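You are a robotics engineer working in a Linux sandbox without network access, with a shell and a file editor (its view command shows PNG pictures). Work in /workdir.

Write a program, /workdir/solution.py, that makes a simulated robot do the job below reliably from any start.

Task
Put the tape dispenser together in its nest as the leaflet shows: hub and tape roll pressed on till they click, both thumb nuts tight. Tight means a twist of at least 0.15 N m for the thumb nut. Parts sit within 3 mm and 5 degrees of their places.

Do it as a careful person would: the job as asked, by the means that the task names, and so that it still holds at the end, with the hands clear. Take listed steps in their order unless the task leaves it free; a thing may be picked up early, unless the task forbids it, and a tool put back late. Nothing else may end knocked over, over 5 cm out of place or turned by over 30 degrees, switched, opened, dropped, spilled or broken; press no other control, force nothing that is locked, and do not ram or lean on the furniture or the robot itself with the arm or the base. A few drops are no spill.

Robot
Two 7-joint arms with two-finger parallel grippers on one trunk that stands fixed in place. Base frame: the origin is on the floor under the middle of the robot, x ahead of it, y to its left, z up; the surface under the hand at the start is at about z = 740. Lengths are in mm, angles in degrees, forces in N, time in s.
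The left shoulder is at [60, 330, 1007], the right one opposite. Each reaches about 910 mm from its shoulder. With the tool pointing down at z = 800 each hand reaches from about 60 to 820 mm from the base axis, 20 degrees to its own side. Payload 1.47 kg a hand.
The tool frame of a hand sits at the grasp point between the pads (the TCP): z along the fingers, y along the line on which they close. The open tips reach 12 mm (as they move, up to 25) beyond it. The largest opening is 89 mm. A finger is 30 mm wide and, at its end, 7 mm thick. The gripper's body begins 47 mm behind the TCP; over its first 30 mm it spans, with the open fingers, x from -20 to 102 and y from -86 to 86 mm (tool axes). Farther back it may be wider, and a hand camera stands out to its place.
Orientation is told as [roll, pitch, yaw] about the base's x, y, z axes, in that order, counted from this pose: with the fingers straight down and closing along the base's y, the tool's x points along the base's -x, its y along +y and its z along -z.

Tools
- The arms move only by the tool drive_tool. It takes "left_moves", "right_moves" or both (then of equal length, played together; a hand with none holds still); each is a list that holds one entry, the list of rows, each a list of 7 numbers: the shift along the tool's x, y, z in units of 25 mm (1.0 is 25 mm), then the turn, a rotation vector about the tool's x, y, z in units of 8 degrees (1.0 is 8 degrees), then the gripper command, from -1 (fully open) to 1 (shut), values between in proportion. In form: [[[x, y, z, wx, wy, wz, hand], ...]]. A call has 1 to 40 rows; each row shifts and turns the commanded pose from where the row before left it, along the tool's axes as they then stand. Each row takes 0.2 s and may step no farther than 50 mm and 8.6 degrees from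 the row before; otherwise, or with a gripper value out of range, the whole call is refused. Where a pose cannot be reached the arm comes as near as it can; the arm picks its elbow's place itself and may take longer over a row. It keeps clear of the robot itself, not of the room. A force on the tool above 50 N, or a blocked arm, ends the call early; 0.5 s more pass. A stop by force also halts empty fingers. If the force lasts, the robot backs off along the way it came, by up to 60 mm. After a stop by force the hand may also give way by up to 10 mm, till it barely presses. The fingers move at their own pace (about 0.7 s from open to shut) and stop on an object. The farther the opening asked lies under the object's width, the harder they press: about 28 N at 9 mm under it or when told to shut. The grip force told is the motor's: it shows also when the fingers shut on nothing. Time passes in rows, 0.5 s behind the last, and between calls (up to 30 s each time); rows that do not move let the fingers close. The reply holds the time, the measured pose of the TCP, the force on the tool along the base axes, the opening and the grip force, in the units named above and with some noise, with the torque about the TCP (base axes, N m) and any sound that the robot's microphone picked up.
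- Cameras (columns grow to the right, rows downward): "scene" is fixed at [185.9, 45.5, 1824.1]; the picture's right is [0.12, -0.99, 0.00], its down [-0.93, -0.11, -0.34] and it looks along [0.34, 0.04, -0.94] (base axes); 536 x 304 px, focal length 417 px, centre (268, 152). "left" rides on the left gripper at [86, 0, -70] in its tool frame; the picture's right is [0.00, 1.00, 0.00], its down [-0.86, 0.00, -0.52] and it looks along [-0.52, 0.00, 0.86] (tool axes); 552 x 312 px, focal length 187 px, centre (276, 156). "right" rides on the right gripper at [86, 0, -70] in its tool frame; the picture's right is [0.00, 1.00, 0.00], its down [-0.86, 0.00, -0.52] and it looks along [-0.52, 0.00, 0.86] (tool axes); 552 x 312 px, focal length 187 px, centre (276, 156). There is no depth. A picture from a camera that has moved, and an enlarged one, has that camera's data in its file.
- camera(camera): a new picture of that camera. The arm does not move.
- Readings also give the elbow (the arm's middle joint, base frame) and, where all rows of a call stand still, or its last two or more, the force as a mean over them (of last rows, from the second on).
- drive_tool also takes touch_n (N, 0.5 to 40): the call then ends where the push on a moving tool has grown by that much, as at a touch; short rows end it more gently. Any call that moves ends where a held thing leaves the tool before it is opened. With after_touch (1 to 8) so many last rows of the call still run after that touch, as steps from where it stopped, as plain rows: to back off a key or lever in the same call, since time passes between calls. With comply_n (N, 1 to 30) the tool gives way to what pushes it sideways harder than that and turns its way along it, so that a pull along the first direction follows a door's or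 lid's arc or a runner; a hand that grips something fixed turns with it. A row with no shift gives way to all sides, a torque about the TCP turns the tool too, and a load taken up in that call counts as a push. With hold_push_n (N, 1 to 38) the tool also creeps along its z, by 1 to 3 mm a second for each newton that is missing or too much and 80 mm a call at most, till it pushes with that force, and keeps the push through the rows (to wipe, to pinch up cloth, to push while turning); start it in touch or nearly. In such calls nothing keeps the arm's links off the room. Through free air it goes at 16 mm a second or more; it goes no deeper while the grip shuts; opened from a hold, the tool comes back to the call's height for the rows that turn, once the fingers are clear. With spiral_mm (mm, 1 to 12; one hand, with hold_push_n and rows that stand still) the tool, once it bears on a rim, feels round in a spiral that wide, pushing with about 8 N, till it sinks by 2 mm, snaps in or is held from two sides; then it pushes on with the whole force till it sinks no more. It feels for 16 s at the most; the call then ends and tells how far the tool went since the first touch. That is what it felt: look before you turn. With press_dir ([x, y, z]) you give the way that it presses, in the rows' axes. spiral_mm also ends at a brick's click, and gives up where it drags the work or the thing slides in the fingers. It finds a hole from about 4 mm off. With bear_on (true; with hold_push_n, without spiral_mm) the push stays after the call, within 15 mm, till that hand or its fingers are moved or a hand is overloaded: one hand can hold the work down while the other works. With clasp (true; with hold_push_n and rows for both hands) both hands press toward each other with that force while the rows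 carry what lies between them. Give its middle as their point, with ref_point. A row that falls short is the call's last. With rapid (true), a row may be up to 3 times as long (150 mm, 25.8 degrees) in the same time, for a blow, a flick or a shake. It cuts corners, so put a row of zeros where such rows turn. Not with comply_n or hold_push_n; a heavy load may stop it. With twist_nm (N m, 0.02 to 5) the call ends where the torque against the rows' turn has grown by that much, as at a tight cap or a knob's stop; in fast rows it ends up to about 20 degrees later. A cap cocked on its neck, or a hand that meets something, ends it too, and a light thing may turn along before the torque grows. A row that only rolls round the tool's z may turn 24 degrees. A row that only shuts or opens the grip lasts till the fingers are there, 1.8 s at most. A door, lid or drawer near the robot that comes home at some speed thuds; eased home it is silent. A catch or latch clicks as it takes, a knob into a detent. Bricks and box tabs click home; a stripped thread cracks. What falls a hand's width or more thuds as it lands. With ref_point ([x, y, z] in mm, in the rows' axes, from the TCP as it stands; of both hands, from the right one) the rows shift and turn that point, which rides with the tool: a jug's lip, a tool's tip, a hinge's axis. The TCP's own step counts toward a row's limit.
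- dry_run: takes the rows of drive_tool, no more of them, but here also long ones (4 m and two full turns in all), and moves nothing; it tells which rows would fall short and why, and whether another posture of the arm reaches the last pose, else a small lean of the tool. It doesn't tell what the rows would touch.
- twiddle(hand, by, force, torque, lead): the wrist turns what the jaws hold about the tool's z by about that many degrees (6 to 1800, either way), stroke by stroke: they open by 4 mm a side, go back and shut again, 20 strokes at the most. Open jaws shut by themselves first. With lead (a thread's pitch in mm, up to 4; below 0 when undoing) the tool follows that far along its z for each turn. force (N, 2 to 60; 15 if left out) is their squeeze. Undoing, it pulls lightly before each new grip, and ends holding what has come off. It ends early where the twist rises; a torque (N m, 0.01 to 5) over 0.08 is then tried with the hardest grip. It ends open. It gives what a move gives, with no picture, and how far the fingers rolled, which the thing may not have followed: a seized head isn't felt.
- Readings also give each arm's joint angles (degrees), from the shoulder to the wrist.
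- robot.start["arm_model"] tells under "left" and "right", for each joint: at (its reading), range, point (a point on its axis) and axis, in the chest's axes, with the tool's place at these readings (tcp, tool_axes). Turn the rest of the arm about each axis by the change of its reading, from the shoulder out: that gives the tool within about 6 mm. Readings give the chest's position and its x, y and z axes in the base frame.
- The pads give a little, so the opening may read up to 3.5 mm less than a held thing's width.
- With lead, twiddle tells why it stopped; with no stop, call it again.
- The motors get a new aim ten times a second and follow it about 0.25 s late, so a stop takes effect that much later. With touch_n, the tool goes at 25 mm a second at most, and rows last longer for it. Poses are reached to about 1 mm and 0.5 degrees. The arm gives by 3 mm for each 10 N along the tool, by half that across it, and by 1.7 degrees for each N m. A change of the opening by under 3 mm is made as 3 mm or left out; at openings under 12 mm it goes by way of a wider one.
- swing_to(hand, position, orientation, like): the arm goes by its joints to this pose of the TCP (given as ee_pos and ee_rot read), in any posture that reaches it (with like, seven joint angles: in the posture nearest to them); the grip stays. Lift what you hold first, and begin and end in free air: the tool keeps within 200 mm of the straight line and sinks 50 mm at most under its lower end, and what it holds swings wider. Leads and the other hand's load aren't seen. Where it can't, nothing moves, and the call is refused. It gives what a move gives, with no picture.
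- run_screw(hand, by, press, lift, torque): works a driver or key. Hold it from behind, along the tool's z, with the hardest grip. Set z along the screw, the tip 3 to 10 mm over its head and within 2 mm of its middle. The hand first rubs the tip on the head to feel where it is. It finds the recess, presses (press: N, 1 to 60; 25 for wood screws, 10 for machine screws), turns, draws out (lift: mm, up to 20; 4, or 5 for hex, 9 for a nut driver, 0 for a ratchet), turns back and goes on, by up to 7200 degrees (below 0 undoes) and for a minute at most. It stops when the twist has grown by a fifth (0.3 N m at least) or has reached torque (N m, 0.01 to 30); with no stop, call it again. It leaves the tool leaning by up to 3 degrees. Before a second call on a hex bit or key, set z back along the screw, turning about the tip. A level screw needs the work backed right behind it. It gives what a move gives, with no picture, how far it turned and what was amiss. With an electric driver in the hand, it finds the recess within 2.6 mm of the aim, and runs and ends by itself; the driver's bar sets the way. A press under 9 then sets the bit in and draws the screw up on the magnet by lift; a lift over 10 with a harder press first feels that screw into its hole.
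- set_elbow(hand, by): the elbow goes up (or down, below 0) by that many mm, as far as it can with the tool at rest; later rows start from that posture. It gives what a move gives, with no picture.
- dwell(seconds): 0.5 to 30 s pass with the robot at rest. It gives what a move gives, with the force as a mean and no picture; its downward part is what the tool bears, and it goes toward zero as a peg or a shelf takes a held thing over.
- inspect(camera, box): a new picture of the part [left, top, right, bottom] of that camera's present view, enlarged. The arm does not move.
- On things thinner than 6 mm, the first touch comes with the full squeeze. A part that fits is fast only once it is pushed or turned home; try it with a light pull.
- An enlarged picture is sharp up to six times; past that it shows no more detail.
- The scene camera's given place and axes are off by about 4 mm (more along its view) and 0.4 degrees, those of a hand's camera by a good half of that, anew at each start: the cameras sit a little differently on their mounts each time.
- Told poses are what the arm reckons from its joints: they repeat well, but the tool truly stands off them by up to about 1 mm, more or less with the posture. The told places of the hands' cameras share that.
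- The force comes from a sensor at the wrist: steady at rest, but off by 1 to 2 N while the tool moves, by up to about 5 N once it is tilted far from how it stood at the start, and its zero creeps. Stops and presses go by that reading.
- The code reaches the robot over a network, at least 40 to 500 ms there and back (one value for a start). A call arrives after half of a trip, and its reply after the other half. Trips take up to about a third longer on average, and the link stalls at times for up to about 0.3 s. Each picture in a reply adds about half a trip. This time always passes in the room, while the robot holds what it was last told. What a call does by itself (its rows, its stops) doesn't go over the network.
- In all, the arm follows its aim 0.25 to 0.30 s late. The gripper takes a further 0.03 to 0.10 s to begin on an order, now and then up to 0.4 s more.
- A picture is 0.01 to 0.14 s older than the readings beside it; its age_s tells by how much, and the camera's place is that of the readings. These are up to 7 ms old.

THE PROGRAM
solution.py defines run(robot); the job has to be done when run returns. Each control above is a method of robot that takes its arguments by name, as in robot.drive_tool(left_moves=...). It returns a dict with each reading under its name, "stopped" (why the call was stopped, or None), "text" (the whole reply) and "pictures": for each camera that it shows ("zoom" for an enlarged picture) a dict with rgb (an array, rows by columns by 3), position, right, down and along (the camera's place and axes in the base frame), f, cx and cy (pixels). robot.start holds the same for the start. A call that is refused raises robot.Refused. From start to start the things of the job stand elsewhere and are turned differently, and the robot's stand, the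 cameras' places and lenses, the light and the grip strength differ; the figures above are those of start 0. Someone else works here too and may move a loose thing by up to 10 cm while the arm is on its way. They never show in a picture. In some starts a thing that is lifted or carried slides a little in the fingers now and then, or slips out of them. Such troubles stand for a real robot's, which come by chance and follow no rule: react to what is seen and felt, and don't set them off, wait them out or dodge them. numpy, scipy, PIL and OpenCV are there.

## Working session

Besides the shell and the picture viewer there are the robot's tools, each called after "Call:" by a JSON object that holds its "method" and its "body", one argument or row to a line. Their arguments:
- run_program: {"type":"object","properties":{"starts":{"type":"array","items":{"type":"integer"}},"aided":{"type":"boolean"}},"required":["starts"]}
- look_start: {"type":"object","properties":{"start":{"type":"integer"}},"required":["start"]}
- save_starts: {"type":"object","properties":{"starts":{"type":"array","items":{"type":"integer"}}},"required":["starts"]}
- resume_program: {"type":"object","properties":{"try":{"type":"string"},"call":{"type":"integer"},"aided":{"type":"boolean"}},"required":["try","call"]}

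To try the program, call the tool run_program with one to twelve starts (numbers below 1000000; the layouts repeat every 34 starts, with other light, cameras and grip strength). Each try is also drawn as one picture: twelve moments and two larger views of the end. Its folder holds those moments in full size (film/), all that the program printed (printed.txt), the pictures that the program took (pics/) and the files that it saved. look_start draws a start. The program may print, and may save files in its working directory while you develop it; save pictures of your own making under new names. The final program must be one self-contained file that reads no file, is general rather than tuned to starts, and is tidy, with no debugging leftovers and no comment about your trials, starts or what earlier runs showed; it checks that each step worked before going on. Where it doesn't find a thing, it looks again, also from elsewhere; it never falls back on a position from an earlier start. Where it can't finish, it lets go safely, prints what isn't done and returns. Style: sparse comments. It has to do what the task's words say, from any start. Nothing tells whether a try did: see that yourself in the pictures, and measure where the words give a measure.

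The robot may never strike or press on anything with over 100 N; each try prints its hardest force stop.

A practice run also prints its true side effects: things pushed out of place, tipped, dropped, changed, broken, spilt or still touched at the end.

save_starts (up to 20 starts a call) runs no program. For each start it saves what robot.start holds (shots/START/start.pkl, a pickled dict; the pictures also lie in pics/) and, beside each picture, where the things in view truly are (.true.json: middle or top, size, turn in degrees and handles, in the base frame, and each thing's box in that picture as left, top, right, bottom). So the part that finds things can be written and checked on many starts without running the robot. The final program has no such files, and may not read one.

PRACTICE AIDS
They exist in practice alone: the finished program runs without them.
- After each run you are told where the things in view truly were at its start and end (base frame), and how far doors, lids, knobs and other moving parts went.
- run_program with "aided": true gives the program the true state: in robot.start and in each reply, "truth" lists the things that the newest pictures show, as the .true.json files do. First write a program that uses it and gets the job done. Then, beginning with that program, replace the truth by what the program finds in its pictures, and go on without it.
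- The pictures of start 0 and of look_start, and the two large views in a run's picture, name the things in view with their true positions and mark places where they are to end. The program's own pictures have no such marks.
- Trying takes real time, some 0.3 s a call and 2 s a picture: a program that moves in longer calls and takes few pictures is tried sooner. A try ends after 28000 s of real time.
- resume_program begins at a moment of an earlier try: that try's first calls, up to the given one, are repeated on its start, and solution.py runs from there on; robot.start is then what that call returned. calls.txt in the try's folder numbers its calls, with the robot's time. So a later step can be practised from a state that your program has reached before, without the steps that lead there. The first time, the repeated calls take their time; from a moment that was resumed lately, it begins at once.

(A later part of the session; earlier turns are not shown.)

```bash
cd /workdir; cat src/e_job.py
```

```text
# ---------------------------------------------------------------- the job

Grip = namedtuple("Grip", "point along width play")
Plan = namedtuple("Plan", "cost arm grip hold opening start goal")


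def cover_grip(angle, radius=53.8, z=41, width=4.7):
    return Grip((*arc(radius, angle, angle, 1, COVER_AXIS)[0], z), angle + 90, width, 5)


# Where the fingertips take each part, the heading of the held faces, their distance and the room to let go.
GRIPS = {FRAME: [Grip((-75.2, 22.5, 33), 51, 5.9, 8)],
         HUB: [Grip((0, 0, 18), 0, 19.5, 8)],
         TAPE: [Grip((0, side * 42, 30), 0, 15, 8) for side in (1, -1)],
         SLEEVE: [Grip((0, 0, 30), 0, 13, 5)],
         ROLLER: [Grip((0, 0, 28), 0, 28, 6)],
         COVER: [cover_grip(angle) for angle in (80, 95, 65, 105, 50)],
         PLATE: [Grip((*RIB_MIDDLE, 5), RIB_HEADING, 12, 8), Grip((*RIB_MIDDLE, 5), RIB_HEADING + 90, 30, 6)],
         NUT: [Grip((0, 0, 2.5), 0, 23, 4)]}
# The grip on a toppled part, and how far past its point a corner of the fingers reaches.
RIGHTING = {SLEEVE: (Grip((0, 0, 28), 0, 13, 5), 4.8), ROLLER: (Grip((0, 0, 28), 0, 28, 6), 12),
            COVER: (cover_grip(30, 54.4, 32, 3.2), 10), NUT: (Grip((0, 0, 2.5), 0, 23, 4), 9.8)}
# Each part with its seat in the frame, in the leaflet's order.
STEPS = [(FRAME, (0, 0, 0)), (HUB, (0, 0, 5.7)), (TAPE, (0, 0, 7.7)), (SLEEVE, (*PIN, 5.7)), (ROLLER, (*STUD_A, 5.7)),
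         (COVER, (*np.negative(COVER_AXIS), 5.7)), (PLATE, (*PLATE_AT, 57)),
         (NUT, (*STUD_A, 60.5)), (NUT, (*STUD_B, 60.5))]
# How far over its seat a part meets its post, and how far over it the fingers let it go.
ENTRY = {FRAME: 5, HUB: 35.5, TAPE: 36, SLEEVE: 49.5, ROLLER: 67.5, COVER: 67.5, PLATE: 16, NUT: 12.5}
RELEASE = {FRAME: 0, HUB: 2, TAPE: 7, SLEEVE: 0, ROLLER: 0, COVER: 10, PLATE: 2, NUT: 7}
CLEAR_Z = TABLE_Z + 12 + STUD_TOP + 15
THREAD = 6  # turns of 1 mm that a thumb nut runs down
TIGHT = 0.18
GOOD_MATCH = 0.5


def plain_holds(grips, both_ways=True):
    """Ways to hold a part from above, as (cost, grip, tool pose in the grips' frame), the cheapest first."""
    found, yaws = [], (0, 180) if both_ways else (0,)
    for (rank, grip), yaw, tilt in product(enumerate(grips), yaws, (0, 10, -10, 20, -20, 28, 36, 44, 52)):
        low = 15 * np.sin(np.radians(tilt))
        T = pointing_down(grip.point, grip.along + yaw, tilt) @ pose((low, 0, -tip_reach(grip.width)))
        found.append((abs(tilt) + 2 * rank * both_ways, grip, raised(T, abs(low) - low ** 2 / 15)))
    return sorted(found, key=lambda hold: hold[0])


def shifting_holds(kind, rest):
    """Holds that move a toppled part as it lies: by its two ends or, if it is round, by its sides."""
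    lying = raised(kind.lying(rest, np.zeros(3), 0), -TABLE_Z)
    found = plain_holds([Grip((0, 0, 1.7), 0, GRIPS[kind][0].width, 6), Grip((0, 0, 1.7), 90, kind.height, 6)])
    if kind is COVER:
        wall, found = apply(lying, [cover_grip(angle).point for angle in (66, 110, 42, 130)]), []
        for slant in (0, 10, -10, 16, -16):  # a hand that leans sideways reaches farther, but one finger bites less
            finger = pose((0, np.sign(slant) * kind.height / 2, tip_reach(kind.height)))
            grips = [Grip((x, 0, 3 + abs(slant) / 5 if slant else max(z - 10, 3)), 0, kind.height, 6)
                     for x, _, z in wall if z > 1.2 * abs(slant)]
            found += [(cost + 6 * abs(slant), grip, T @ finger @ pose(R=turn((slant, 0, 0))) @ inv(finger))
                      for cost, grip, T in plain_holds(grips)]
    return [(cost, grip, inv(lying) @ T) for cost, grip, T in sorted(found, key=lambda hold: hold[0])]


def righting_holds(kind):
    """Slanted holds, with which a hand can have the part both lying and standing."""
    (grip, bite), found = RIGHTING[kind], []
    for yaw, tilt in product((0, 180) if kind.turns else (0,), (-44, -35, -27, 46, 55, 63, 70)):
        ahead = np.sign(tilt) * (bite - 15 * np.cos(np.radians(tilt)))
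        tip = flat_pose(*grip.point, grip.along + yaw) @ pointing_down((ahead, 0, 0), 0, tilt)
        found.append((0, grip, tip @ pose((0, 0, -tip_reach(grip.width)))))
    return found


def upending_holds():
    """Slanted holds that take an upside-down nut with one corner of the fingers, to stand it on its edge."""
    grip = GRIPS[NUT][0]
    return [(0, grip, NUT.flip @ pointing_down((-1, 0, 1.7), 0, tilt) @ pose((15, 0, -tip_reach(grip.width))))
            for tilt in (63, 55)]


def holds(kind, start, goal):
    if upside_down(goal):
        return [(cost, grip, kind.flip @ T) for cost, grip, T in plain_holds(GRIPS[kind], False)]
    if kind is NUT and upside_down(start):
        return upending_holds()
    if toppled(start) and kind in RIGHTING:
        return shifting_holds(kind, kind.rest_at(start)) if toppled(goal) else righting_holds(kind)
    return plain_holds(GRIPS[kind], bool(kind.turns))


def spins(kind, T):
    """The poses in which the part lies just as at T."""
    ends = [T] + [T @ kind.flip] * int(toppled(T) and kind in (SLEEVE, ROLLER))
    return [E @ flat_pose(0, 0, 0, yaw) for E in ends for yaw in range(0, 1 if kind.turns else 360, 15)]


class Thing:
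    def __init__(self, kind, seat=None):
        self.kind, self.seat, self.pose = kind, seat, None
        self.fitted, self.done, self.turned = False, False, 0

    @property
    def middle(self):
        return apply(self.pose, self.kind.middle)

    @property
    def corners(self):
        return apply(self.pose, self.kind.body.corners)


class Job:
    def __init__(self, robot):
        self.setbacks = (Trouble, robot.Refused, ValueError, cv2.error)
        self.arms = [Arm(robot, "left"), Arm(robot, "right")]
        self.parts = [Thing(kind, pose(seat)) for kind, seat in STEPS]
        self.frame, self.cover, self.plate = (thing for thing in self.parts if thing.kind in (FRAME, COVER, PLATE))
        self.nest = Thing(NEST)
        self.things = [self.nest, Thing(REST), *self.parts]
        self.leaflet = np.zeros((0, 3))

    def seat(self, thing):
        in_frame = self.frame.fitted and thing is not self.frame
        return (self.frame.pose if in_frame else self.nest.pose @ FRAME_IN_NEST) @ thing.seat

    def covers(self, *without):
        return [(t.pose, t.kind.body) for t in self.parts if t.fitted and t not in without]

    # ------------------------------------------------------------ getting about

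    def nearest(self, p, bias=40):
        """The arm nearest to p, with a bias for the one at work."""
        return min(self.arms, key=lambda arm: np.linalg.norm(arm.shoulder - p) + bias * same(arm.aim, arm.home))

    @staticmethod
    def aloft(T, gap=OPEN, load=None):
        """T, raised till the hand and the points it carries pass over everything."""
        low = min(lowest(T, gap), np.inf if load is None else apply(T, load)[:, 2].min())
        return raised(T, max(CLEAR_Z - low, 0))

    def travel(self, arm, T):
        """Goes to T over everything on the table, turning the hand well in front of the leaflet."""
        for other in self.arms:
            if other is not arm and T is not arm.home and not np.allclose(other.aim, other.home, atol=5):
                self.travel(other, other.home)
        load = apply(arm.held, arm.load.kind.body.corners) if arm.load else None
        ends = [self.aloft(E, arm.gap, load) for E in (arm.aim, T)]
        limit = self.leaflet[:, 0].min(initial=850) - 90
        inner = []
        if angle_between(T, arm.aim) > 30:
            inner = [pose((min(limit - E[0, 3], 0), 0, 0)) @ E for E in ends]
            erect = [self.aloft(straightened(E), arm.gap, load) for E in inner]
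            inner = [S if tilt_of(E) > 22 and arm.reaches(S) else E for E, S in zip(inner, erect)]
        route = [arm.aim, ends[0], *inner, ends[1], T]
        arm.move(*[B for A, B in zip(route, route[1:-1]) if not (same(A, B) or same(B, T))], T)
        if not arm.load and abs(arm.joints[2]) > 25:
            arm.swing(T)

    # ------------------------------------------------------------ looking

    def scan(self, arm, x, y, height=390):
        """A view down on the table round (x, y), from a place that neither folds nor stretches the arm."""
        for stand in range(int(np.clip(x, 490, 770)), 480, -10):
            T = pointing_down((stand, y, TABLE_Z + height), 0, 15 + heading((height, x - stand)))
            T = T @ pose(-arm.eye[:3, 3])
            if T[0, 3] < 600 or arm.reaches(T):
                break
        self.travel(arm, T)
        return arm.look(apply(T @ arm.eye, [(0, -72, 100), (0, 8, 100)]))

    def spot(self, views):
        """Updates the loose things that show in the views."""
        loose = [thing for thing in self.things if not thing.fitted]
        found = [(quality, kind, T, view.camera[:3, 3]) for kind in KINDS if any(t.kind is kind for t in loose)
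                 for view in views for quality, T in detect(view, kind) if quality > GOOD_MATCH]
        known = [thing for thing in self.things if thing.fitted]
        for quality, kind, T, eye in sorted(found, key=lambda f: -f[0]):
            points = apply(T, kind.patch.corners[::4])
            if any(t.kind.body.hit(apply(inv(t.pose), eye), apply(inv(t.pose), points), 1.3).mean() > 0.6
                   for t in known if t.kind.colour != "wood" or kind.colour == "wood"):
                continue
            middle = apply(T, kind.middle)
            twice = distance_to([t.middle for t in known if t.kind is kind], middle) < kind.radius
            if twice or behind(self.leaflet, eye, middle) or abs(middle[1]) > 640:
                continue
            moves = [(25 if t.pose is None else np.linalg.norm(t.middle - middle), k)
                     for k, t in enumerate(loose) if t.kind is kind]
            if moves and (min(moves)[0] <= 25 or (quality > 0.7 and min(moves)[0] < 130)):
                known.append(loose.pop(min(moves)[1]))
                known[-1].pose = T
                note("spot", kind.name, quality, T)

    def survey(self):
        """Finds the nest, the leaflet and the parts, and how each camera sits."""
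        views = [self.scan(arm, x, y * arm.sign) for arm in self.arms
                 for x, y in ((410, 300), (590, 300), (750, 300), (720 if arm.sign > 0 else 450, 0))]
        self.leaflet = find_leaflet(views)
        for x, y in ((600, 0), (530, -100), (670, -100), (670, 120), (530, 120)):
            views.append(self.scan(self.arms[y <= 0], x, y))
            quality, nest = max((f for view in views for f in detect(view, NEST)), key=lambda f: f[0], default=(0, 0))
            if quality > GOOD_MATCH:
                break
        else:
            raise Trouble("the nest was not found")
        self.nest.pose, self.nest.fitted = nest, True
        for arm in self.arms[::-1]:
            away, close = self.nest.middle - arm.shoulder, []
            x, y, _ = self.nest.middle - unit(away * (1, 1, 0)) * max(np.hypot(*away[:2]) - 650, 0)
            for roll, height in ((90, 250), (90, 150), (0, 150), (-90, 150), (-90, 250)):
                self.travel(arm, pointing_down((x, y, TABLE_Z + height), heading(away) + roll))
                close.append(arm.look(self.nest.corners))
            self.nest.pose = calibrate(arm.mount, self.nest.pose, close)
            note("calibrated", arm.side, arm.mount, self.nest.pose, np.mean([agreement(NEST.marks, self.nest.pose, view) for view in close]))
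            if np.mean([agreement(NEST.marks, self.nest.pose, view) for view in close]) < GOOD_MATCH:
                arm.mount[:] = 0
                raise Trouble(f"the {arm.side} camera does not make out the nest")
        self.spot(views)
        note("survey", self.leaflet.min(0, initial=9999), self.leaflet.max(0, initial=0), views=views, items=[(t.pose, t.kind) for t in self.things if t.pose is not None])

    def views_of(self, p, radius, covers=()):
        """Up to three views, from places well apart, down on what lies round the point p."""
        arm, options, eyes, views = self.nearest(p), [], [], []
        for x, y, roll, tilt in product(range(-200, 121, 40), range(-120, 121, 40), (0, 60, -60), (15, 30, 45)):
            eye = np.array([p[0] + x, p[1] + y, TABLE_Z + 250])
            T = pointing_down(eye, heading(eye - arm.shoulder) + roll, tilt) @ pose(-arm.eye[:3, 3])
            u, v, w = apply(inv(T @ arm.eye), p)
            if abs(u) < w and -0.55 * w < v < 0.1 * w:
                options.append((np.hypot(x, y) + abs(roll) + 2 * tilt, eye, T))
        for _, eye, T in sorted(options, key=lambda option: option[0]):
            if len(eyes) < 3 and distance_to(eyes, eye) > 75 and self.rate(arm, T, OPEN, self.leaflet, 10):
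                self.travel(arm, T)
                eyes.append(eye)
                views.append(arm.look(p + grid((radius, radius), (radius, radius))[:, :3], covers))
        return views

    def examine(self, kind, T):
        """Looks closely whether a part lies at about T. Gives the quality and its pose."""
        views = self.views_of(apply(T, kind.middle), kind.radius + 5)
        if len(views) < 2:
            return 0, T
        quality, T = fit_freely(kind, T, views)
        note("examine", kind.name, quality, T, views=views, items=[(T, kind)])
        return quality, T

    def search(self, thing, near):
        """Looks for a part from one place after another, starting nearest to where it was."""
        kind, seat, thing.pose = thing.kind, self.seat(thing), None
        others = [(t.pose, t.kind.body) for t in self.parts if t.pose is not None and t.kind.colour == kind.colour]
        others += [(self.nest.pose, Shape((12, 17, *RIM)))] * (kind.colour == "grey")
        places = [(x, y) for x in (380, 510, 640, 770, 890) for y in range(-450, 451, 100)]
        views, tried, best = [], [], (0, None)
        guesses = [(1, raised(seat, 6))] if distance_to(near, seat[:3, 3]) < 60 else []
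        for x, y in sorted(places, key=lambda p: np.hypot(*(p - near[:2]))):
            views.append(self.scan(self.arms[int(y + 110 * np.sign(near[1]) < 0)], x, y, 350))
            self.spot(views[-1:])
            note("search", kind.name, x, y, views=views[-1:], items=[(t.pose, t.kind) for t in self.things if t.pose is not None])
            guesses += detect_fallen(views, kind, others, self.leaflet)
            guesses += [] if thing.pose is None else [(0.9, thing.pose)]
            thing.pose, enough = None, max(0.75 - 0.01 * len(views), 0.55)
            for quality, T in sorted(guesses, key=lambda guess: -guess[0]):
                fresh = distance_to(tried, apply(T, kind.middle)) > 4
                if fresh and best[0] < enough and quality > max(0.7 - 0.05 * len(views), 0.35):
                    tried.append(apply(T, kind.middle))
                    best = max(best, self.examine(kind, T), key=lambda found: found[0])
            quality, T = best
            if quality >= enough:
                off, slack = (inv(seat) @ T)[:3, 3], 20 if kind in (HUB, TAPE, NUT) else 2
                thing.fitted = np.hypot(*off[:2]) < 2 and off[2] < slack and lean(T) < 2 and not kind.turns
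< truncated lines 267-493 >
...art, which takes it to its seat or to a free spot on the way there. Where no hand
        gets at it, a neighbour is moved instead. Tells whether the part was moved."""
        goal = raised(self.seat(thing), RELEASE[thing.kind])
        plan = not (aside or toppled(thing.pose)) and self.plan(thing, thing.pose, [goal])
        relay = (not plan or plan.cost > 33 or lean(thing.pose) > 20) and self.relay(thing, goal)
        plan = relay or plan
        if not plan:
            near = [t for t in self.parts if t is not thing and not t.fitted and t.pose is not None
                    and distance_to(t.corners, thing.middle) < 80]
            if aside or not near:
                raise Trouble(f"no hand can take the {thing.kind.name}")
            self.persist(lambda t: self.bring(t, True), min(near, key=lambda t: distance_to(t.corners, thing.middle)))
            return False
        note("plan", thing.kind.name, "relay" if relay else "", plan.cost, plan.arm.side, plan.grip.along, tilt_of(plan.hold), plan.opening, plan.goal)
        if not self.sight(thing, plan):
            return False
        self.pick(thing, plan)
        if relay:
            self.set_down(plan.arm, plan.goal)
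            if np.allclose(plan.goal[2, :3], ON_END[2]):
                self.search(thing, thing.middle)
        else:
            self.insert(thing, plan)
            self.rise(thing)
        return True

    # ------------------------------------------------------------ driving home

    def stances(self, thing, tip, gap, step=15):
        """For each arm and heading, the cost and the pose of an upright hand with its fingertips at `tip`."""
        points = self.obstacles(thing, tip)
        for arm in self.arms:
            ahead = heading(tip - arm.shoulder)
            poses = [pointing_down(tip + tip_reach(gap) * UP, ahead + roll) for roll in range(-135, 136, step)]
            yield arm, [(self.rate(arm, T, gap, points, 2, 40), T) for T in poses]

    def press_home(self, thing):
        kind = thing.kind
        gap = 0 if kind is HUB else OPEN
        top = apply(thing.pose, UP * kind.height)
        options = [(cost + np.linalg.norm(T - arm.aim) / 100, arm, T)
                   for arm, rated in self.stances(thing, top, gap) for cost, T in rated if cost]
        if not options:
            raise Lost(f"no hand can press the {kind.name}")
        _, arm, T = min(options, key=lambda option: option[0])

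        def clicked():
            return any(sound in a.heard for a in self.arms for sound in ("snap", "click"))

        self.travel(arm, self.aloft(T))
        arm.jaws(gap)
        arm.settle(raised(T, 24))
        if arm.feel(-32 * UP, 4, 3):
            raise Trouble(f"the {kind.name} is not where it was put")
        note("top", arm.tool[2, 3] - T[2, 3])
        arm.press(clicked)
        note("pressed", clicked(), arm.tool[2, 3] - T[2, 3])
        self.let_go(arm)
        if not clicked():
            raise Trouble(f"the {kind.name} has not clicked")

    def seated(self):
        """Measures where the assembled dispenser is. Tells whether it sits in the nest."""
        views = self.views_of(self.nest.middle, 135)
        nest, _ = fit(NEST.marks, self.nest.pose, views, (1, 1, 1, 0, 0, 0.2))
        T, _ = fit(ASSEMBLED_MARKS[1:], raised(self.seat(self.frame), 2), views, (9, 9, 3, 0, 0, 0), 3,
                   tries=grid((60, 1.5), (60, 1.5)))
        T = max((T @ flat_pose(0, 0, 0, yaw) for yaw in range(-100, 100)),
                key=lambda F: sum(agreement(ASSEMBLED_MARKS[:1], F, view) for view in views))
        T, match = fit(ASSEMBLED_MARKS, T, views, (2, 2, 2, 1, 1, 2))
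        off = np.abs(apply(inv(nest @ FRAME_IN_NEST) @ T, FRAME.body.corners) - FRAME.body.corners).max()
        note("seated", inv(self.nest.pose) @ nest, inv(nest @ FRAME_IN_NEST) @ T, off, match, views=views, shapes=[(T, s.source) for s, _ in ASSEMBLED_MARKS])
        if match.mean() < GOOD_MATCH - 0.1:
            raise Trouble("the dispenser was not found")
        for thing in self.parts:
            if thing.fitted:
                thing.pose = (self.seat(self.frame) if off < 2.8 else T) @ thing.seat
        return off < 2.8

    def reseat(self, plate):
        """Tells whether the dispenser sits in the nest. If it rides on the rim, it is set back by the plate's rib."""
        if self.seated():
            return True
        plan = self.plan(plate, plate.pose, [self.seat(self.frame) @ plate.seat])
        if not plan:
            raise Trouble("no hand can put the dispenser back into its nest")
        arm = plan.arm
        note("plan", "dispenser", plan.cost, plan.arm.side, plan.grip.along, tilt_of(plan.hold), plan.opening, plan.goal)
        self.travel(arm, self.aloft(plan.start @ plan.hold))
        self.pick(plate, plan)
        arm.load, home = None, plan.goal @ inv(arm.held)
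        arm.settle(raised(home, 7))
        arm.feel(-9 * UP, 8, 2.5)
        note("down", inv(home) @ arm.tool, arm.force)
        if arm.tool[2, 3] > home[2, 3] + 2:
            arm.spiral()
            note("spiral", inv(home) @ arm.tool, arm.force)
        self.let_go(arm, plan.grip.play)
        return False

    def tighten(self, nut):
        """Runs the nut down in strokes that keep the fingers clear of the plate's rib, till it is tight."""
        if nut.turned:
            self.persist(self.reseat, self.plate)
            self.rise(nut)
        grip = GRIPS[NUT][0]
        gap = grip.width + grip.play
        arcs = [(arm, [T for _, T in run]) for arm, rated in self.stances(nut, apply(nut.pose, 4 * UP), gap, 3)
                for free, run in groupby(rated, lambda r: bool(r[0])) if free]
        arm, arc_poses = max(arcs, key=lambda a: min(len(a[1]), 49) - abs(a[0].roll(a[1][len(a[1]) // 2])) / 100
                             - np.linalg.norm(a[1][0] - a[0].aim) / 200)
        middle, stroke = arc_poses[len(arc_poses) // 2], min(3 * (len(arc_poses) - 1), 144)
        self.travel(arm, self.aloft(middle))
        first = middle @ flat_pose(0, 0, 0, -stroke / 2)

        def thread_left():
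            return max(THREAD - nut.turned / 360, 0)

        def twist(angle, step, torque, push=0):
            """One stroke. Tells whether it met that torque."""
            nonlocal first
            unloaded = arm.force
            if push:
                arm.bear(push)
                note("bear", arm.tool[:3, 3] - first[:3, 3], arm.force - unloaded)
            arm.jaws(0)
            free = arm.play([arm.aim @ flat_pose(0, 0, a / 360, a) for a in steps(0, angle, step)], twist_nm=torque)
            angle = turn_vector(first[:3, :3].T @ arm.tool[:3, :3])[2]
            nut.turned += angle
            note("stroke", nut.turned, angle, free, arm.force - unloaded, arm.gap, arm.heard)
            if abs(arm.gap - grip.width) > 3 or not (free or "torque" in arm.stopped):
                raise Trouble("the thumb nut has jumped")
            if free and not push:
                first = pose(0.1 * np.clip(arm.force - unloaded, -3, 3) * (1, 1, 0)) @ first
            arm.jaws(gap)
            arm.play([raised(first, thread_left()) @ flat_pose(0, 0, 0, a) for a in steps(angle, 0, 22)])
            arm.aim = raised(arm.aim, 0.5 * (arm.tool - arm.aim)[2, 3])
            return not free

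        arm.asked_gap = gap + 2
        arm.settle(raised(first, 20))
        if not arm.feel((thread_left() - 20) * UP):
            raise Trouble("the fingers met something at the thumb nut")
        limit, stiff = max(nut.turned + 180, (THREAD + 0.5) * 360), False
        while nut.turned < limit and not stiff:
            stiff = twist(stroke, 23 if thread_left() > 1 else 6, 0.12) and twist(30, 2, TIGHT)
        if stiff and nut is self.parts[-1]:
            # This nut draws the plate askew and jams on it, unless a fingertip holds the plate level.
            first = min((pointing_down(first[:3, 3], heading(nut.pose[:, 0]) + yaw) for yaw in (82, -98)),
                        key=lambda T: abs(arm.roll(T)))
            arm.move(first)
            stalls = []
            while len(stalls) < 20 and stalls[-3:] != [True] * 3:
                stalls.append(twist(24, 2, 0.3, 9))
        for _ in range(2 * stiff):
            twist(40, 2, 0.5)
        tight = stiff and twist(30, 2, TIGHT)
        self.let_go(arm)
        if not (tight and self.seated() and (self.rise(nut) < 2 or thread_left() < 0.5)):
            raise Trouble("the thumb nut does not get tight")

    def cover_angle(self, cover, arm):
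        """How far the cover, which swings freely on its stud, stands out from its place."""
        above = apply(self.seat(cover), (0, 0, 150))
        self.travel(arm, pointing_down(above, heading(above - arm.shoulder)) @ pose((-50, 0, 0)))
        self.sight_seat(cover, arm)
        seat = self.seat(cover)
        view = arm.look(apply(seat, COVER.body.corners), self.covers(self.frame, cover))
        T, _ = fit([(face(50, COVER_WALL), PLAIN)], seat, [view], (0.3, 0.3, 0.3, 0, 0, 4), 1,
                   seat @ pose((*COVER_EYE, 0)), grid(0, 0, 0, 0, 0, (8, 0.4)))
        note("cover", inv(seat) @ T, _, views=[view], shapes=[(T, face(50, COVER_WALL).source)])
        return heading((inv(seat) @ T)[:, 0])

    def nudge(self, cover, arm, angle, goal, gap=50):
        """Swings the cover from one angle to another with one pad: inward by its back, outward by its free end."""
        at, middle, yaw = (45, (56 - gap / 2, 0), 90) if angle > 0 else (22.5, (64.9 - 0.9 * angle, gap / 2), 0)
        eye = pose((*COVER_EYE, 0))
        hand = inv(eye) @ flat_pose(*COVER_AXIS, 44 + tip_reach(gap), at) @ pointing_down((*middle, 0), yaw)
        touch, end = (self.seat(cover) @ eye @ flat_pose(0, 0, 0, a) @ hand for a in (angle, goal))
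        run_up, spin = touch[:3, :3] @ (2.5, 4, 0), flat_pose(0, 0, 0, 180 * (abs(arm.roll(end)) > 90))
        arm.asked_gap = gap
        self.travel(arm, self.aloft(pose(run_up) @ touch @ spin, gap))
        arm.settle(pose(run_up + 11 * UP) @ touch @ spin)
        arm.feel(-11 * UP, 6)
        note("nudge down", inv(touch @ spin) @ arm.tool, arm.force)
        if arm.tool[2, 3] < touch[2, 3] + 3.5:
            arm.play(arm.line(arm.aim, touch @ spin, 2) + arm.line(touch @ spin, end @ spin, 1), touch_n=10)
            note("nudge", inv(end @ spin) @ arm.tool, arm.force)
            arm.withdraw(run_up)
        self.let_go(arm)

    def align_cover(self, cover):
        arm, goals = self.nearest(apply(cover.pose, cover_grip(45).point), 0), [0, 0]
        angle = self.cover_angle(cover, arm)
        for _ in range(4):
            if abs(angle) < 1.2:
                return
            inward = int(angle > 0)
            self.nudge(cover, arm, angle, goals[inward])
            angle = self.cover_angle(cover, arm)
            goals[inward] -= np.clip(angle, -1, 1)
        raise Trouble("the palm cover stands askew")

    # ------------------------------------------------------------ the whole

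    def recover(self):
        """Frees the hands after a setback; a part that is still held goes back to where it lay."""
        for arm in self.arms:
            if not (arm.load and arm.gap < 1):
                arm.balked.append(arm.tool)
            if arm.load and arm.gap > 1:
                arm.withdraw(10 * UP)
                self.set_down(arm, arm.load.pose)
            elif arm.load:
                arm.load.pose = arm.tool @ arm.held
            self.let_go(arm)

    def persist(self, step, thing):
        """Repeats a step on a part till it is through, finding the part anew after each setback."""
        near, setback, history = self.nest.middle, None, []
        for _ in range(16):
            try:
                if setback:
                    self.recover()
                if thing.pose is not None:
                    near = thing.middle
                if not thing.fitted and (setback or thing.pose is None):
                    setback = None
                    self.search(thing, near)
                    near = thing.middle
                if step(thing):
                    return
            except self.setbacks as trouble:
                note("TROUBLE", trouble, "" if isinstance(trouble, Trouble) else _tb.format_exc())
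                setback = trouble
                history.append(str(trouble))
                if history.count(history[-1]) > 3:
                    break
        raise Lost(setback or f"the {thing.kind.name} could not be taken")

    def clear_away(self, thing):
        """Takes a part out of the room that the dispenser needs."""
        room = Shape((0, 90, grown(FRAME_OUTLINE, 16)))
        points = apply(inv(self.seat(self.frame)) @ thing.pose, thing.kind.body.points)
        thing.fitted = False
        if not room.hit(1e4 * UP, points, 1).any():
            return True
        self.bring(thing, aside=True)
        return False

    def install(self, thing):
        if not thing.fitted:
            self.bring(thing)
        if thing.fitted:
            finish = {HUB: self.press_home, TAPE: self.press_home, COVER: self.align_cover, NUT: self.tighten}
            if thing.kind in finish:
                finish[thing.kind](thing)
            for arm in self.arms:
                arm.heard = ""
            thing.done = True
        return thing.done

    def begin(self):
        for arm in self.arms:
            y = arm.sign * np.clip(arm.sign * arm.tool[1, 3], 300, 450)
            arm.move(pose((400, y, TABLE_Z + 320), arm.tool[:3, :3]))
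        for arm in self.arms:
            arm.swing(arm.home)
        self.survey()

    def do(self):
        try:
            self.begin()
        except self.setbacks:
            note("TROUBLE", _tb.format_exc())
            self.begin()
        for thing in self.parts[1:]:
            if thing.pose is not None or thing.kind is not NUT:  # a nut can lie hidden under the plate
                self.persist(self.clear_away, thing)
        for thing in self.parts:
            self.persist(self.install, thing)
        self.cover.done = False  # tightening can shake it out of place
        self.persist(self.install, self.cover)

    def park(self):
        """Puts down what is still held and takes the hands away."""
        for arm in sorted(self.arms, key=lambda a: not a.load):
            try:
                if arm.load:
                    self.recover()
                self.let_go(arm)
                self.travel(arm, arm.home)
            except self.setbacks as trouble:
                print(f"The {arm.side} arm is not parked: {trouble}.")


def run(robot):
    job = Job(robot)
    try:
        job.do()
    except (Lost, *job.setbacks) as trouble:
        note("Lost:", trouble)
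        print(f"Stopped: {trouble}.")
    job.park()
    left = [thing.kind.name for thing in job.parts if not thing.done]
    print(f"Not done: {', '.join(left)}." if left else "The dispenser is assembled.")
```

```bash
cd /workdir; sed -n 262,495p src/e_job.py
```

```text
                    best = max(best, self.examine(kind, T), key=lambda found: found[0])
            quality, T = best
            if quality >= enough:
                off, slack = (inv(seat) @ T)[:3, 3], 20 if kind in (HUB, TAPE, NUT) else 2
                thing.fitted = np.hypot(*off[:2]) < 2 and off[2] < slack and lean(T) < 2 and not kind.turns
                thing.pose = seat if thing.fitted else T
                return
        raise Trouble(f"the {kind.name} was not found")

    def sight(self, thing, plan):
        """Measures a part from over its grasp. Tells whether the plan still holds."""
        arm, kind = plan.arm, thing.kind
        over = self.aloft(plan.start @ plan.hold)
        aside = pose(-60 * unit(over[:3, 0] * (1, 1, 0))) @ over
        if not self.rate(arm, aside, OPEN, self.leaflet, 10):
            aside = pose(-50 * unit((over[:3, 3] - arm.shoulder) * (1, 1, 0))) @ over
        views = []
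        for T in (aside, over):
            self.travel(arm, T)
            views.append(arm.look(thing.corners))
        wide = arm.look()
        tilt = 8 if kind is PLATE or 1 < lean(plan.start) % 90 < 89 else 0
        spread = (6, 6, 4 if tilt else 1.5, tilt, tilt, 5 if kind.turns or toppled(plan.start) else 0)
        T, match = fit(kind.marks_at(plan.start), plan.start, views, spread, 4, pose(thing.middle),
                       grid((8, 0.8), (8, 0.8), (3, 1.5)))
        note("sight", kind.name, T, inv(plan.start) @ T, match, views=views + [wide], items=[(T, kind)])
        self.spot([wide])
        T = raised(T, max(kind.sunk(T), 0))
        if kind is NUT and not toppled(T) and agreement(NUT_COLLAR, T, views[1]) > 0.2:
            T = T @ kind.flip
        thing.pose = T if match.min() > GOOD_MATCH - 0.1 * toppled(T) else None
        points = self.obstacles(thing, T[:3, 3])
        return thing.pose is T and self.rate(arm, T @ plan.hold, plan.opening, points, 0.5, CLEAR_Z - T[2, 3])

    def in_hand(self, arm):
        """Measures how the held part lies in the fingers, where it is likelier to slide than to swivel."""
        kind, expected = arm.load.kind, arm.tool @ arm.held
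        if arm.gap < 1:
            raise Trouble(f"the {kind.name} slipped out")
        view, needed = arm.look(apply(expected, kind.body.corners)), GOOD_MATCH - 0.1
        for swivel, tries in ((0.4, grid(0, (1.5, 0.75), (12, 0.6))), (1.5, grid((3, 1), (1, 1), (18, 1), 0, (20, 2)))):
            T, (match,) = fit(kind.marks_at(expected), expected, [view], (0.6, 1, 2, 0.5, swivel, 1), 2,
                              arm.tool @ pose((0, 0, 17)), tries)
            if match > needed:
                note("in hand", pose((0, 0, -17)) @ inv(arm.tool) @ T @ inv(expected) @ arm.tool @ pose((0, 0, 17)), match, arm.gap, views=[view], items=[(T, kind)], held=arm.held, tool=arm.tool)
                arm.held, needed = inv(arm.tool) @ T, match + 0.06

    def sight_seat(self, thing, arm):
        """Measures, from where the hand is now, the nest and the frame in it."""
        covers = self.covers(self.frame) + ([(arm.tool @ arm.held, thing.kind.body)] if arm.load else [])
        view = arm.look(self.nest.corners, covers + self.covers())
        nest, (match,) = fit(NEST.marks, self.nest.pose, [view], (1, 1, 0, 0, 0, 0.2))
        note("nest", inv(self.nest.pose) @ nest, match)
        if match > GOOD_MATCH:
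            self.nest.pose = nest
        if not self.frame.fitted:
            return
        view.covers[1:], T = covers, self.nest.pose @ FRAME_IN_NEST
        self.frame.pose, _ = fit(NESTED_FRAME_MARKS, T, [view], (0.5, 0.5, 0, 0, 0, 0.3), 1, T @ pose(FRAME.middle),
                                 grid((1, 0.5), (1, 0.5)))
        note("frame", inv(T) @ self.frame.pose, _, views=[view], items=[(self.frame.pose, FRAME)])

    # ------------------------------------------------------------ planning

    def obstacles(self, without, near):
        points = np.vstack([self.leaflet] + [apply(t.pose, t.kind.body.points) for t in self.things
                                             if t is not without and t.pose is not None])
        distance = np.linalg.norm(points[:, :2] - near[:2], axis=1)
        return points[distance < 130 + 1.3 * (points[:, 2] - TABLE_Z)]

    @staticmethod
    def rate(arm, T, gap, points, least=0.5, lift=0):
        """The cost of having the hand at T and `lift` over it, or None where it can't be."""
        if tilt_of(T) > 72 or not (arm.reaches(T) and arm.reaches(raised(T, lift))):
            return None
        room = clearance(T, gap, points[points[:, 2] > lowest(T, gap) - 10])
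        balks = sum(angle_between(T, B) < 20 and distance_to(B[:3, 3], T[:3, 3]) < 70 for B in arm.balked)
        cost = (arm.roll(T) / 100) ** 2 + max(tilt_of(T) - 40, 0) / 5 + 12 / min(room + 1, 10) + 10 * balks
        return cost if room > least else None

    def plan(self, thing, start, goals):
        """The cheapest way to take the part from `start` to one of the goals, or None."""
        kind, best = thing.kind, None
        here = self.obstacles(thing, start[:3, 3])
        there = [self.obstacles(thing, goal[:3, 3]) for goal in goals]

        def ways(arm, hold, place, gap, points):
            return [(cost, gap, T) for T in spins(kind, place)
                    if (cost := self.rate(arm, T @ hold, gap, points, 0.5, CLEAR_Z - T[2, 3]))]

        for (cost, grip, hold), arm in product(holds(kind, start, goals[0]), self.arms):
            if best and best.cost < cost + 2.4:
                break
            picks = [(c + extra, gap, T) for extra, spare in ((0, 18), (3, 7))
                     for c, gap, T in ways(arm, hold, start, grip.width + spare, here)]
            puts = picks and [way for goal, points in zip(goals, there)
                              for way in ways(arm, hold, goal, grip.width + grip.play, points)]
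            if puts:
                pick, put = (min(options, key=lambda way: way[0]) for options in (picks, puts))
                if not best or cost + pick[0] + put[0] < best.cost:
                    best = Plan(cost + pick[0] + put[0], arm, grip, hold, pick[1], pick[2], put[2])
        return best

    def relay(self, thing, goal):
        """A plan that puts the part on a free spot from which it gets on: standing if that can be, else lying.
        An arched cover is tipped over its end, from where it rolls onto its back."""
        kind = thing.kind
        taken = np.vstack([apply(t.pose, t.kind.body.points) for t in self.things if t.pose is not None])
        places = [np.array([x, y, TABLE_Z]) for x in range(380, 740, 40) for y in range(-360, 361, 40)]
        places = [place for place in places if distance_to(taken, place) > max(kind.radius + 10, 40)]
        centre = (450, 0.5 * thing.middle[1] * toppled(thing.pose))
        places = sorted(places, key=lambda p: distance_to(p, centre) - min(distance_to(taken, p), 120))[:10]
        lifts = (0, 3, 6, 12) if kind is NUT and toppled(thing.pose) else (0,)
        rests = kind.rests[:1 + toppled(thing.pose)] + [ON_HEAD] * int(kind is NUT and upside_down(thing.pose))
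        if kind.rest_at(thing.pose) is ARCHED:
            rests = [ON_END, ARCHED]

        def lays(k, place):
            yaws = range(0, 360, 90) if k else range(0, kind.turns or 1, 45)
            return [kind.lying(rests[k], place, yaw) for yaw in yaws]

        for (k, rest), place in product(enumerate(rests), places):
            puts, onward = lays(k, place), [raised(T, min(lifts[-1], 6)) for T in lays(k - 1, place)] if k else [goal]
            for lift, T in product(lifts, puts):
                first = self.plan(thing, thing.pose, [raised(T, lift)])
                if first and rest is ON_END:
                    if distance_to(taken, place + 50 * T[:3, 1]) > 60:
                        return first
                elif first and (second := self.plan(thing, T, onward)) and (second.cost < 25 or rest is ARCHED):
                    return first
        return None

    # ------------------------------------------------------------ handling

    def pick(self, thing, plan):
        arm, kind = plan.arm, thing.kind
        grasp = thing.pose @ plan.hold
        way = thing.pose[:3, 2] * (kind.height - plan.grip.point[2] + 8)
        if toppled(thing.pose):
            way = 35 * unit(UP - grasp[2, 1] * grasp[:3, 1])
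        arm.asked_gap = plan.opening
        arm.settle(pose(way) @ grasp)
        if not arm.feel(-way):
            short = np.linalg.norm(arm.tool[:3, 3] - grasp[:3, 3])
            if short > 3:
                raise Trouble(f"the fingers met something at the {kind.name}")
            arm.move(raised(arm.aim, 0.7))
        arm.jaws(0)
        if abs(arm.gap - plan.grip.width) > 2.5:
            arm.jaws(plan.opening)
            raise Trouble(f"the fingers missed the {kind.name}")
        x, _, z = (inv(arm.tool) @ grasp)[:3, 3]
        arm.load, arm.held, arm.heard = thing, pose((x, 0, z)) @ inv(plan.hold), ""
        note("closed", arm.gap, inv(arm.tool) @ grasp)
        arm.move(pose(12 * unit(way)) @ arm.aim, stride=8)

    def carry(self, arm, goal):
        """Takes the held part over a goal and looks how it lies in the fingers."""
        self.travel(arm, self.aloft(goal @ inv(arm.held), arm.gap, apply(arm.held, arm.load.kind.body.corners)))
        self.in_hand(arm)

    @staticmethod
    def let_go(arm, play=5):
        if arm.asked_gap == 0 and arm.gap > 1:
            arm.jaws(arm.gap + play)
        arm.load = None
        if lowest(arm.tool, arm.gap) < CLEAR_Z - 2:
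            arm.withdraw(UP * (CLEAR_Z - lowest(arm.tool, arm.gap)))
        if arm.asked_gap < OPEN or arm.gap < OPEN - 5:
            arm.jaws(OPEN)

    def set_down(self, arm, goal):
        thing = arm.load
        self.carry(arm, goal)
        if arm.play(arm.line(arm.aim, raised(goal, 6) @ inv(arm.held)), touch_n=6):
            arm.feel(-10 * UP, 3, 1.5)
        self.let_go(arm, 10)
        thing.pose = raised(goal, thing.kind.sunk(goal))

    def insert(self, thing, plan):
        arm, kind = plan.arm, thing.kind
        spin = pose(R=(inv(self.seat(thing)) @ plan.goal)[:3, :3])

        def tool_at(height):
            return raised(self.seat(thing) @ spin, height) @ inv(arm.held)

        def height():
            return (arm.tool @ arm.held)[2, 3] - self.seat(thing)[2, 3]

        self.carry(arm, plan.goal)
        end = RELEASE[kind] - (0 if kind is TAPE else 2)
        for attempt in range(4):
            arm.lower(tool_at(ENTRY[kind] + 15))
            self.sight_seat(thing, arm)
            self.in_hand(arm)
            arm.settle(tool_at(ENTRY[kind] + 2.5))
            for force in (4, 8):
                arm.feel(UP * (end - height()), force, 2.5)
                note("down", inv(self.seat(thing) @ spin) @ arm.tool @ arm.held, arm.force)
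                if not RELEASE[kind] + 3 < height() < ENTRY[kind] - 3:
                    break
            if height() > RELEASE[kind] + 3 and (attempt or height() < ENTRY[kind] - 0.5):
                arm.spiral()
                note("spiral", inv(self.seat(thing) @ spin) @ arm.tool @ arm.held, arm.force)
            if height() < RELEASE[kind] + 3 or (kind in (HUB, TAPE) and height() < 20):
                return self.let_go(arm, plan.grip.play)
            arm.withdraw(UP * (ENTRY[kind] + 8 - height()))
        raise Trouble(f"the {kind.name} does not go on")

    def rise(self, thing):
        """Looks how far over its seat a part lies. A part that isn't there counts as loose again."""
        kind, seat = thing.kind, self.seat(thing)
        marks = NESTED_FRAME_MARKS if kind is FRAME else kind.marks
        pivot = seat @ pose((*COVER_EYE, 0)) if kind is COVER else seat
        above = apply(seat, kind.middle + 120 * UP)
        for elsewhere in (False, True):
            arm = self.nearest(above, 0 if elsewhere else 1000)
            if elsewhere:
                self.travel(arm, pointing_down(above, heading(above - arm.shoulder)) @ pose((60, 0, 0)))
            view = arm.look(apply(seat, kind.body.corners), self.covers(self.frame, thing))
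            T, (match,) = fit(marks, seat, [view], (0.5, 0.5, 4, 0.2, 0.2, 3 if kind.turns else 0), 3, pivot,
                              grid((1, 1), (1, 1), (20, 1), 0, 0, (6, 1.5) if kind is COVER else 0))
            note("confirm", inv(seat) @ T, match, views=[view], items=[(T, kind)])
            if match > GOOD_MATCH - 0.15:
                thing.fitted = True
                thing.pose = flat_pose(*T[:2, 3], seat[2, 3], heading(T[:, 0])) if kind is FRAME else seat
                return T[2, 3] - seat[2, 3]
        thing.fitted, thing.turned = False, 0
        raise Trouble(f"the {kind.name} is not at its seat")

    def bring(self, thing, aside=False):
        """One pick of the part, which takes it to its seat or to a free spot on the way there. Where no hand
        gets at it, a neighbour is moved instead. Tells whether the part was moved."""
        goal = raised(self.seat(thing), RELEASE[thing.kind])
```

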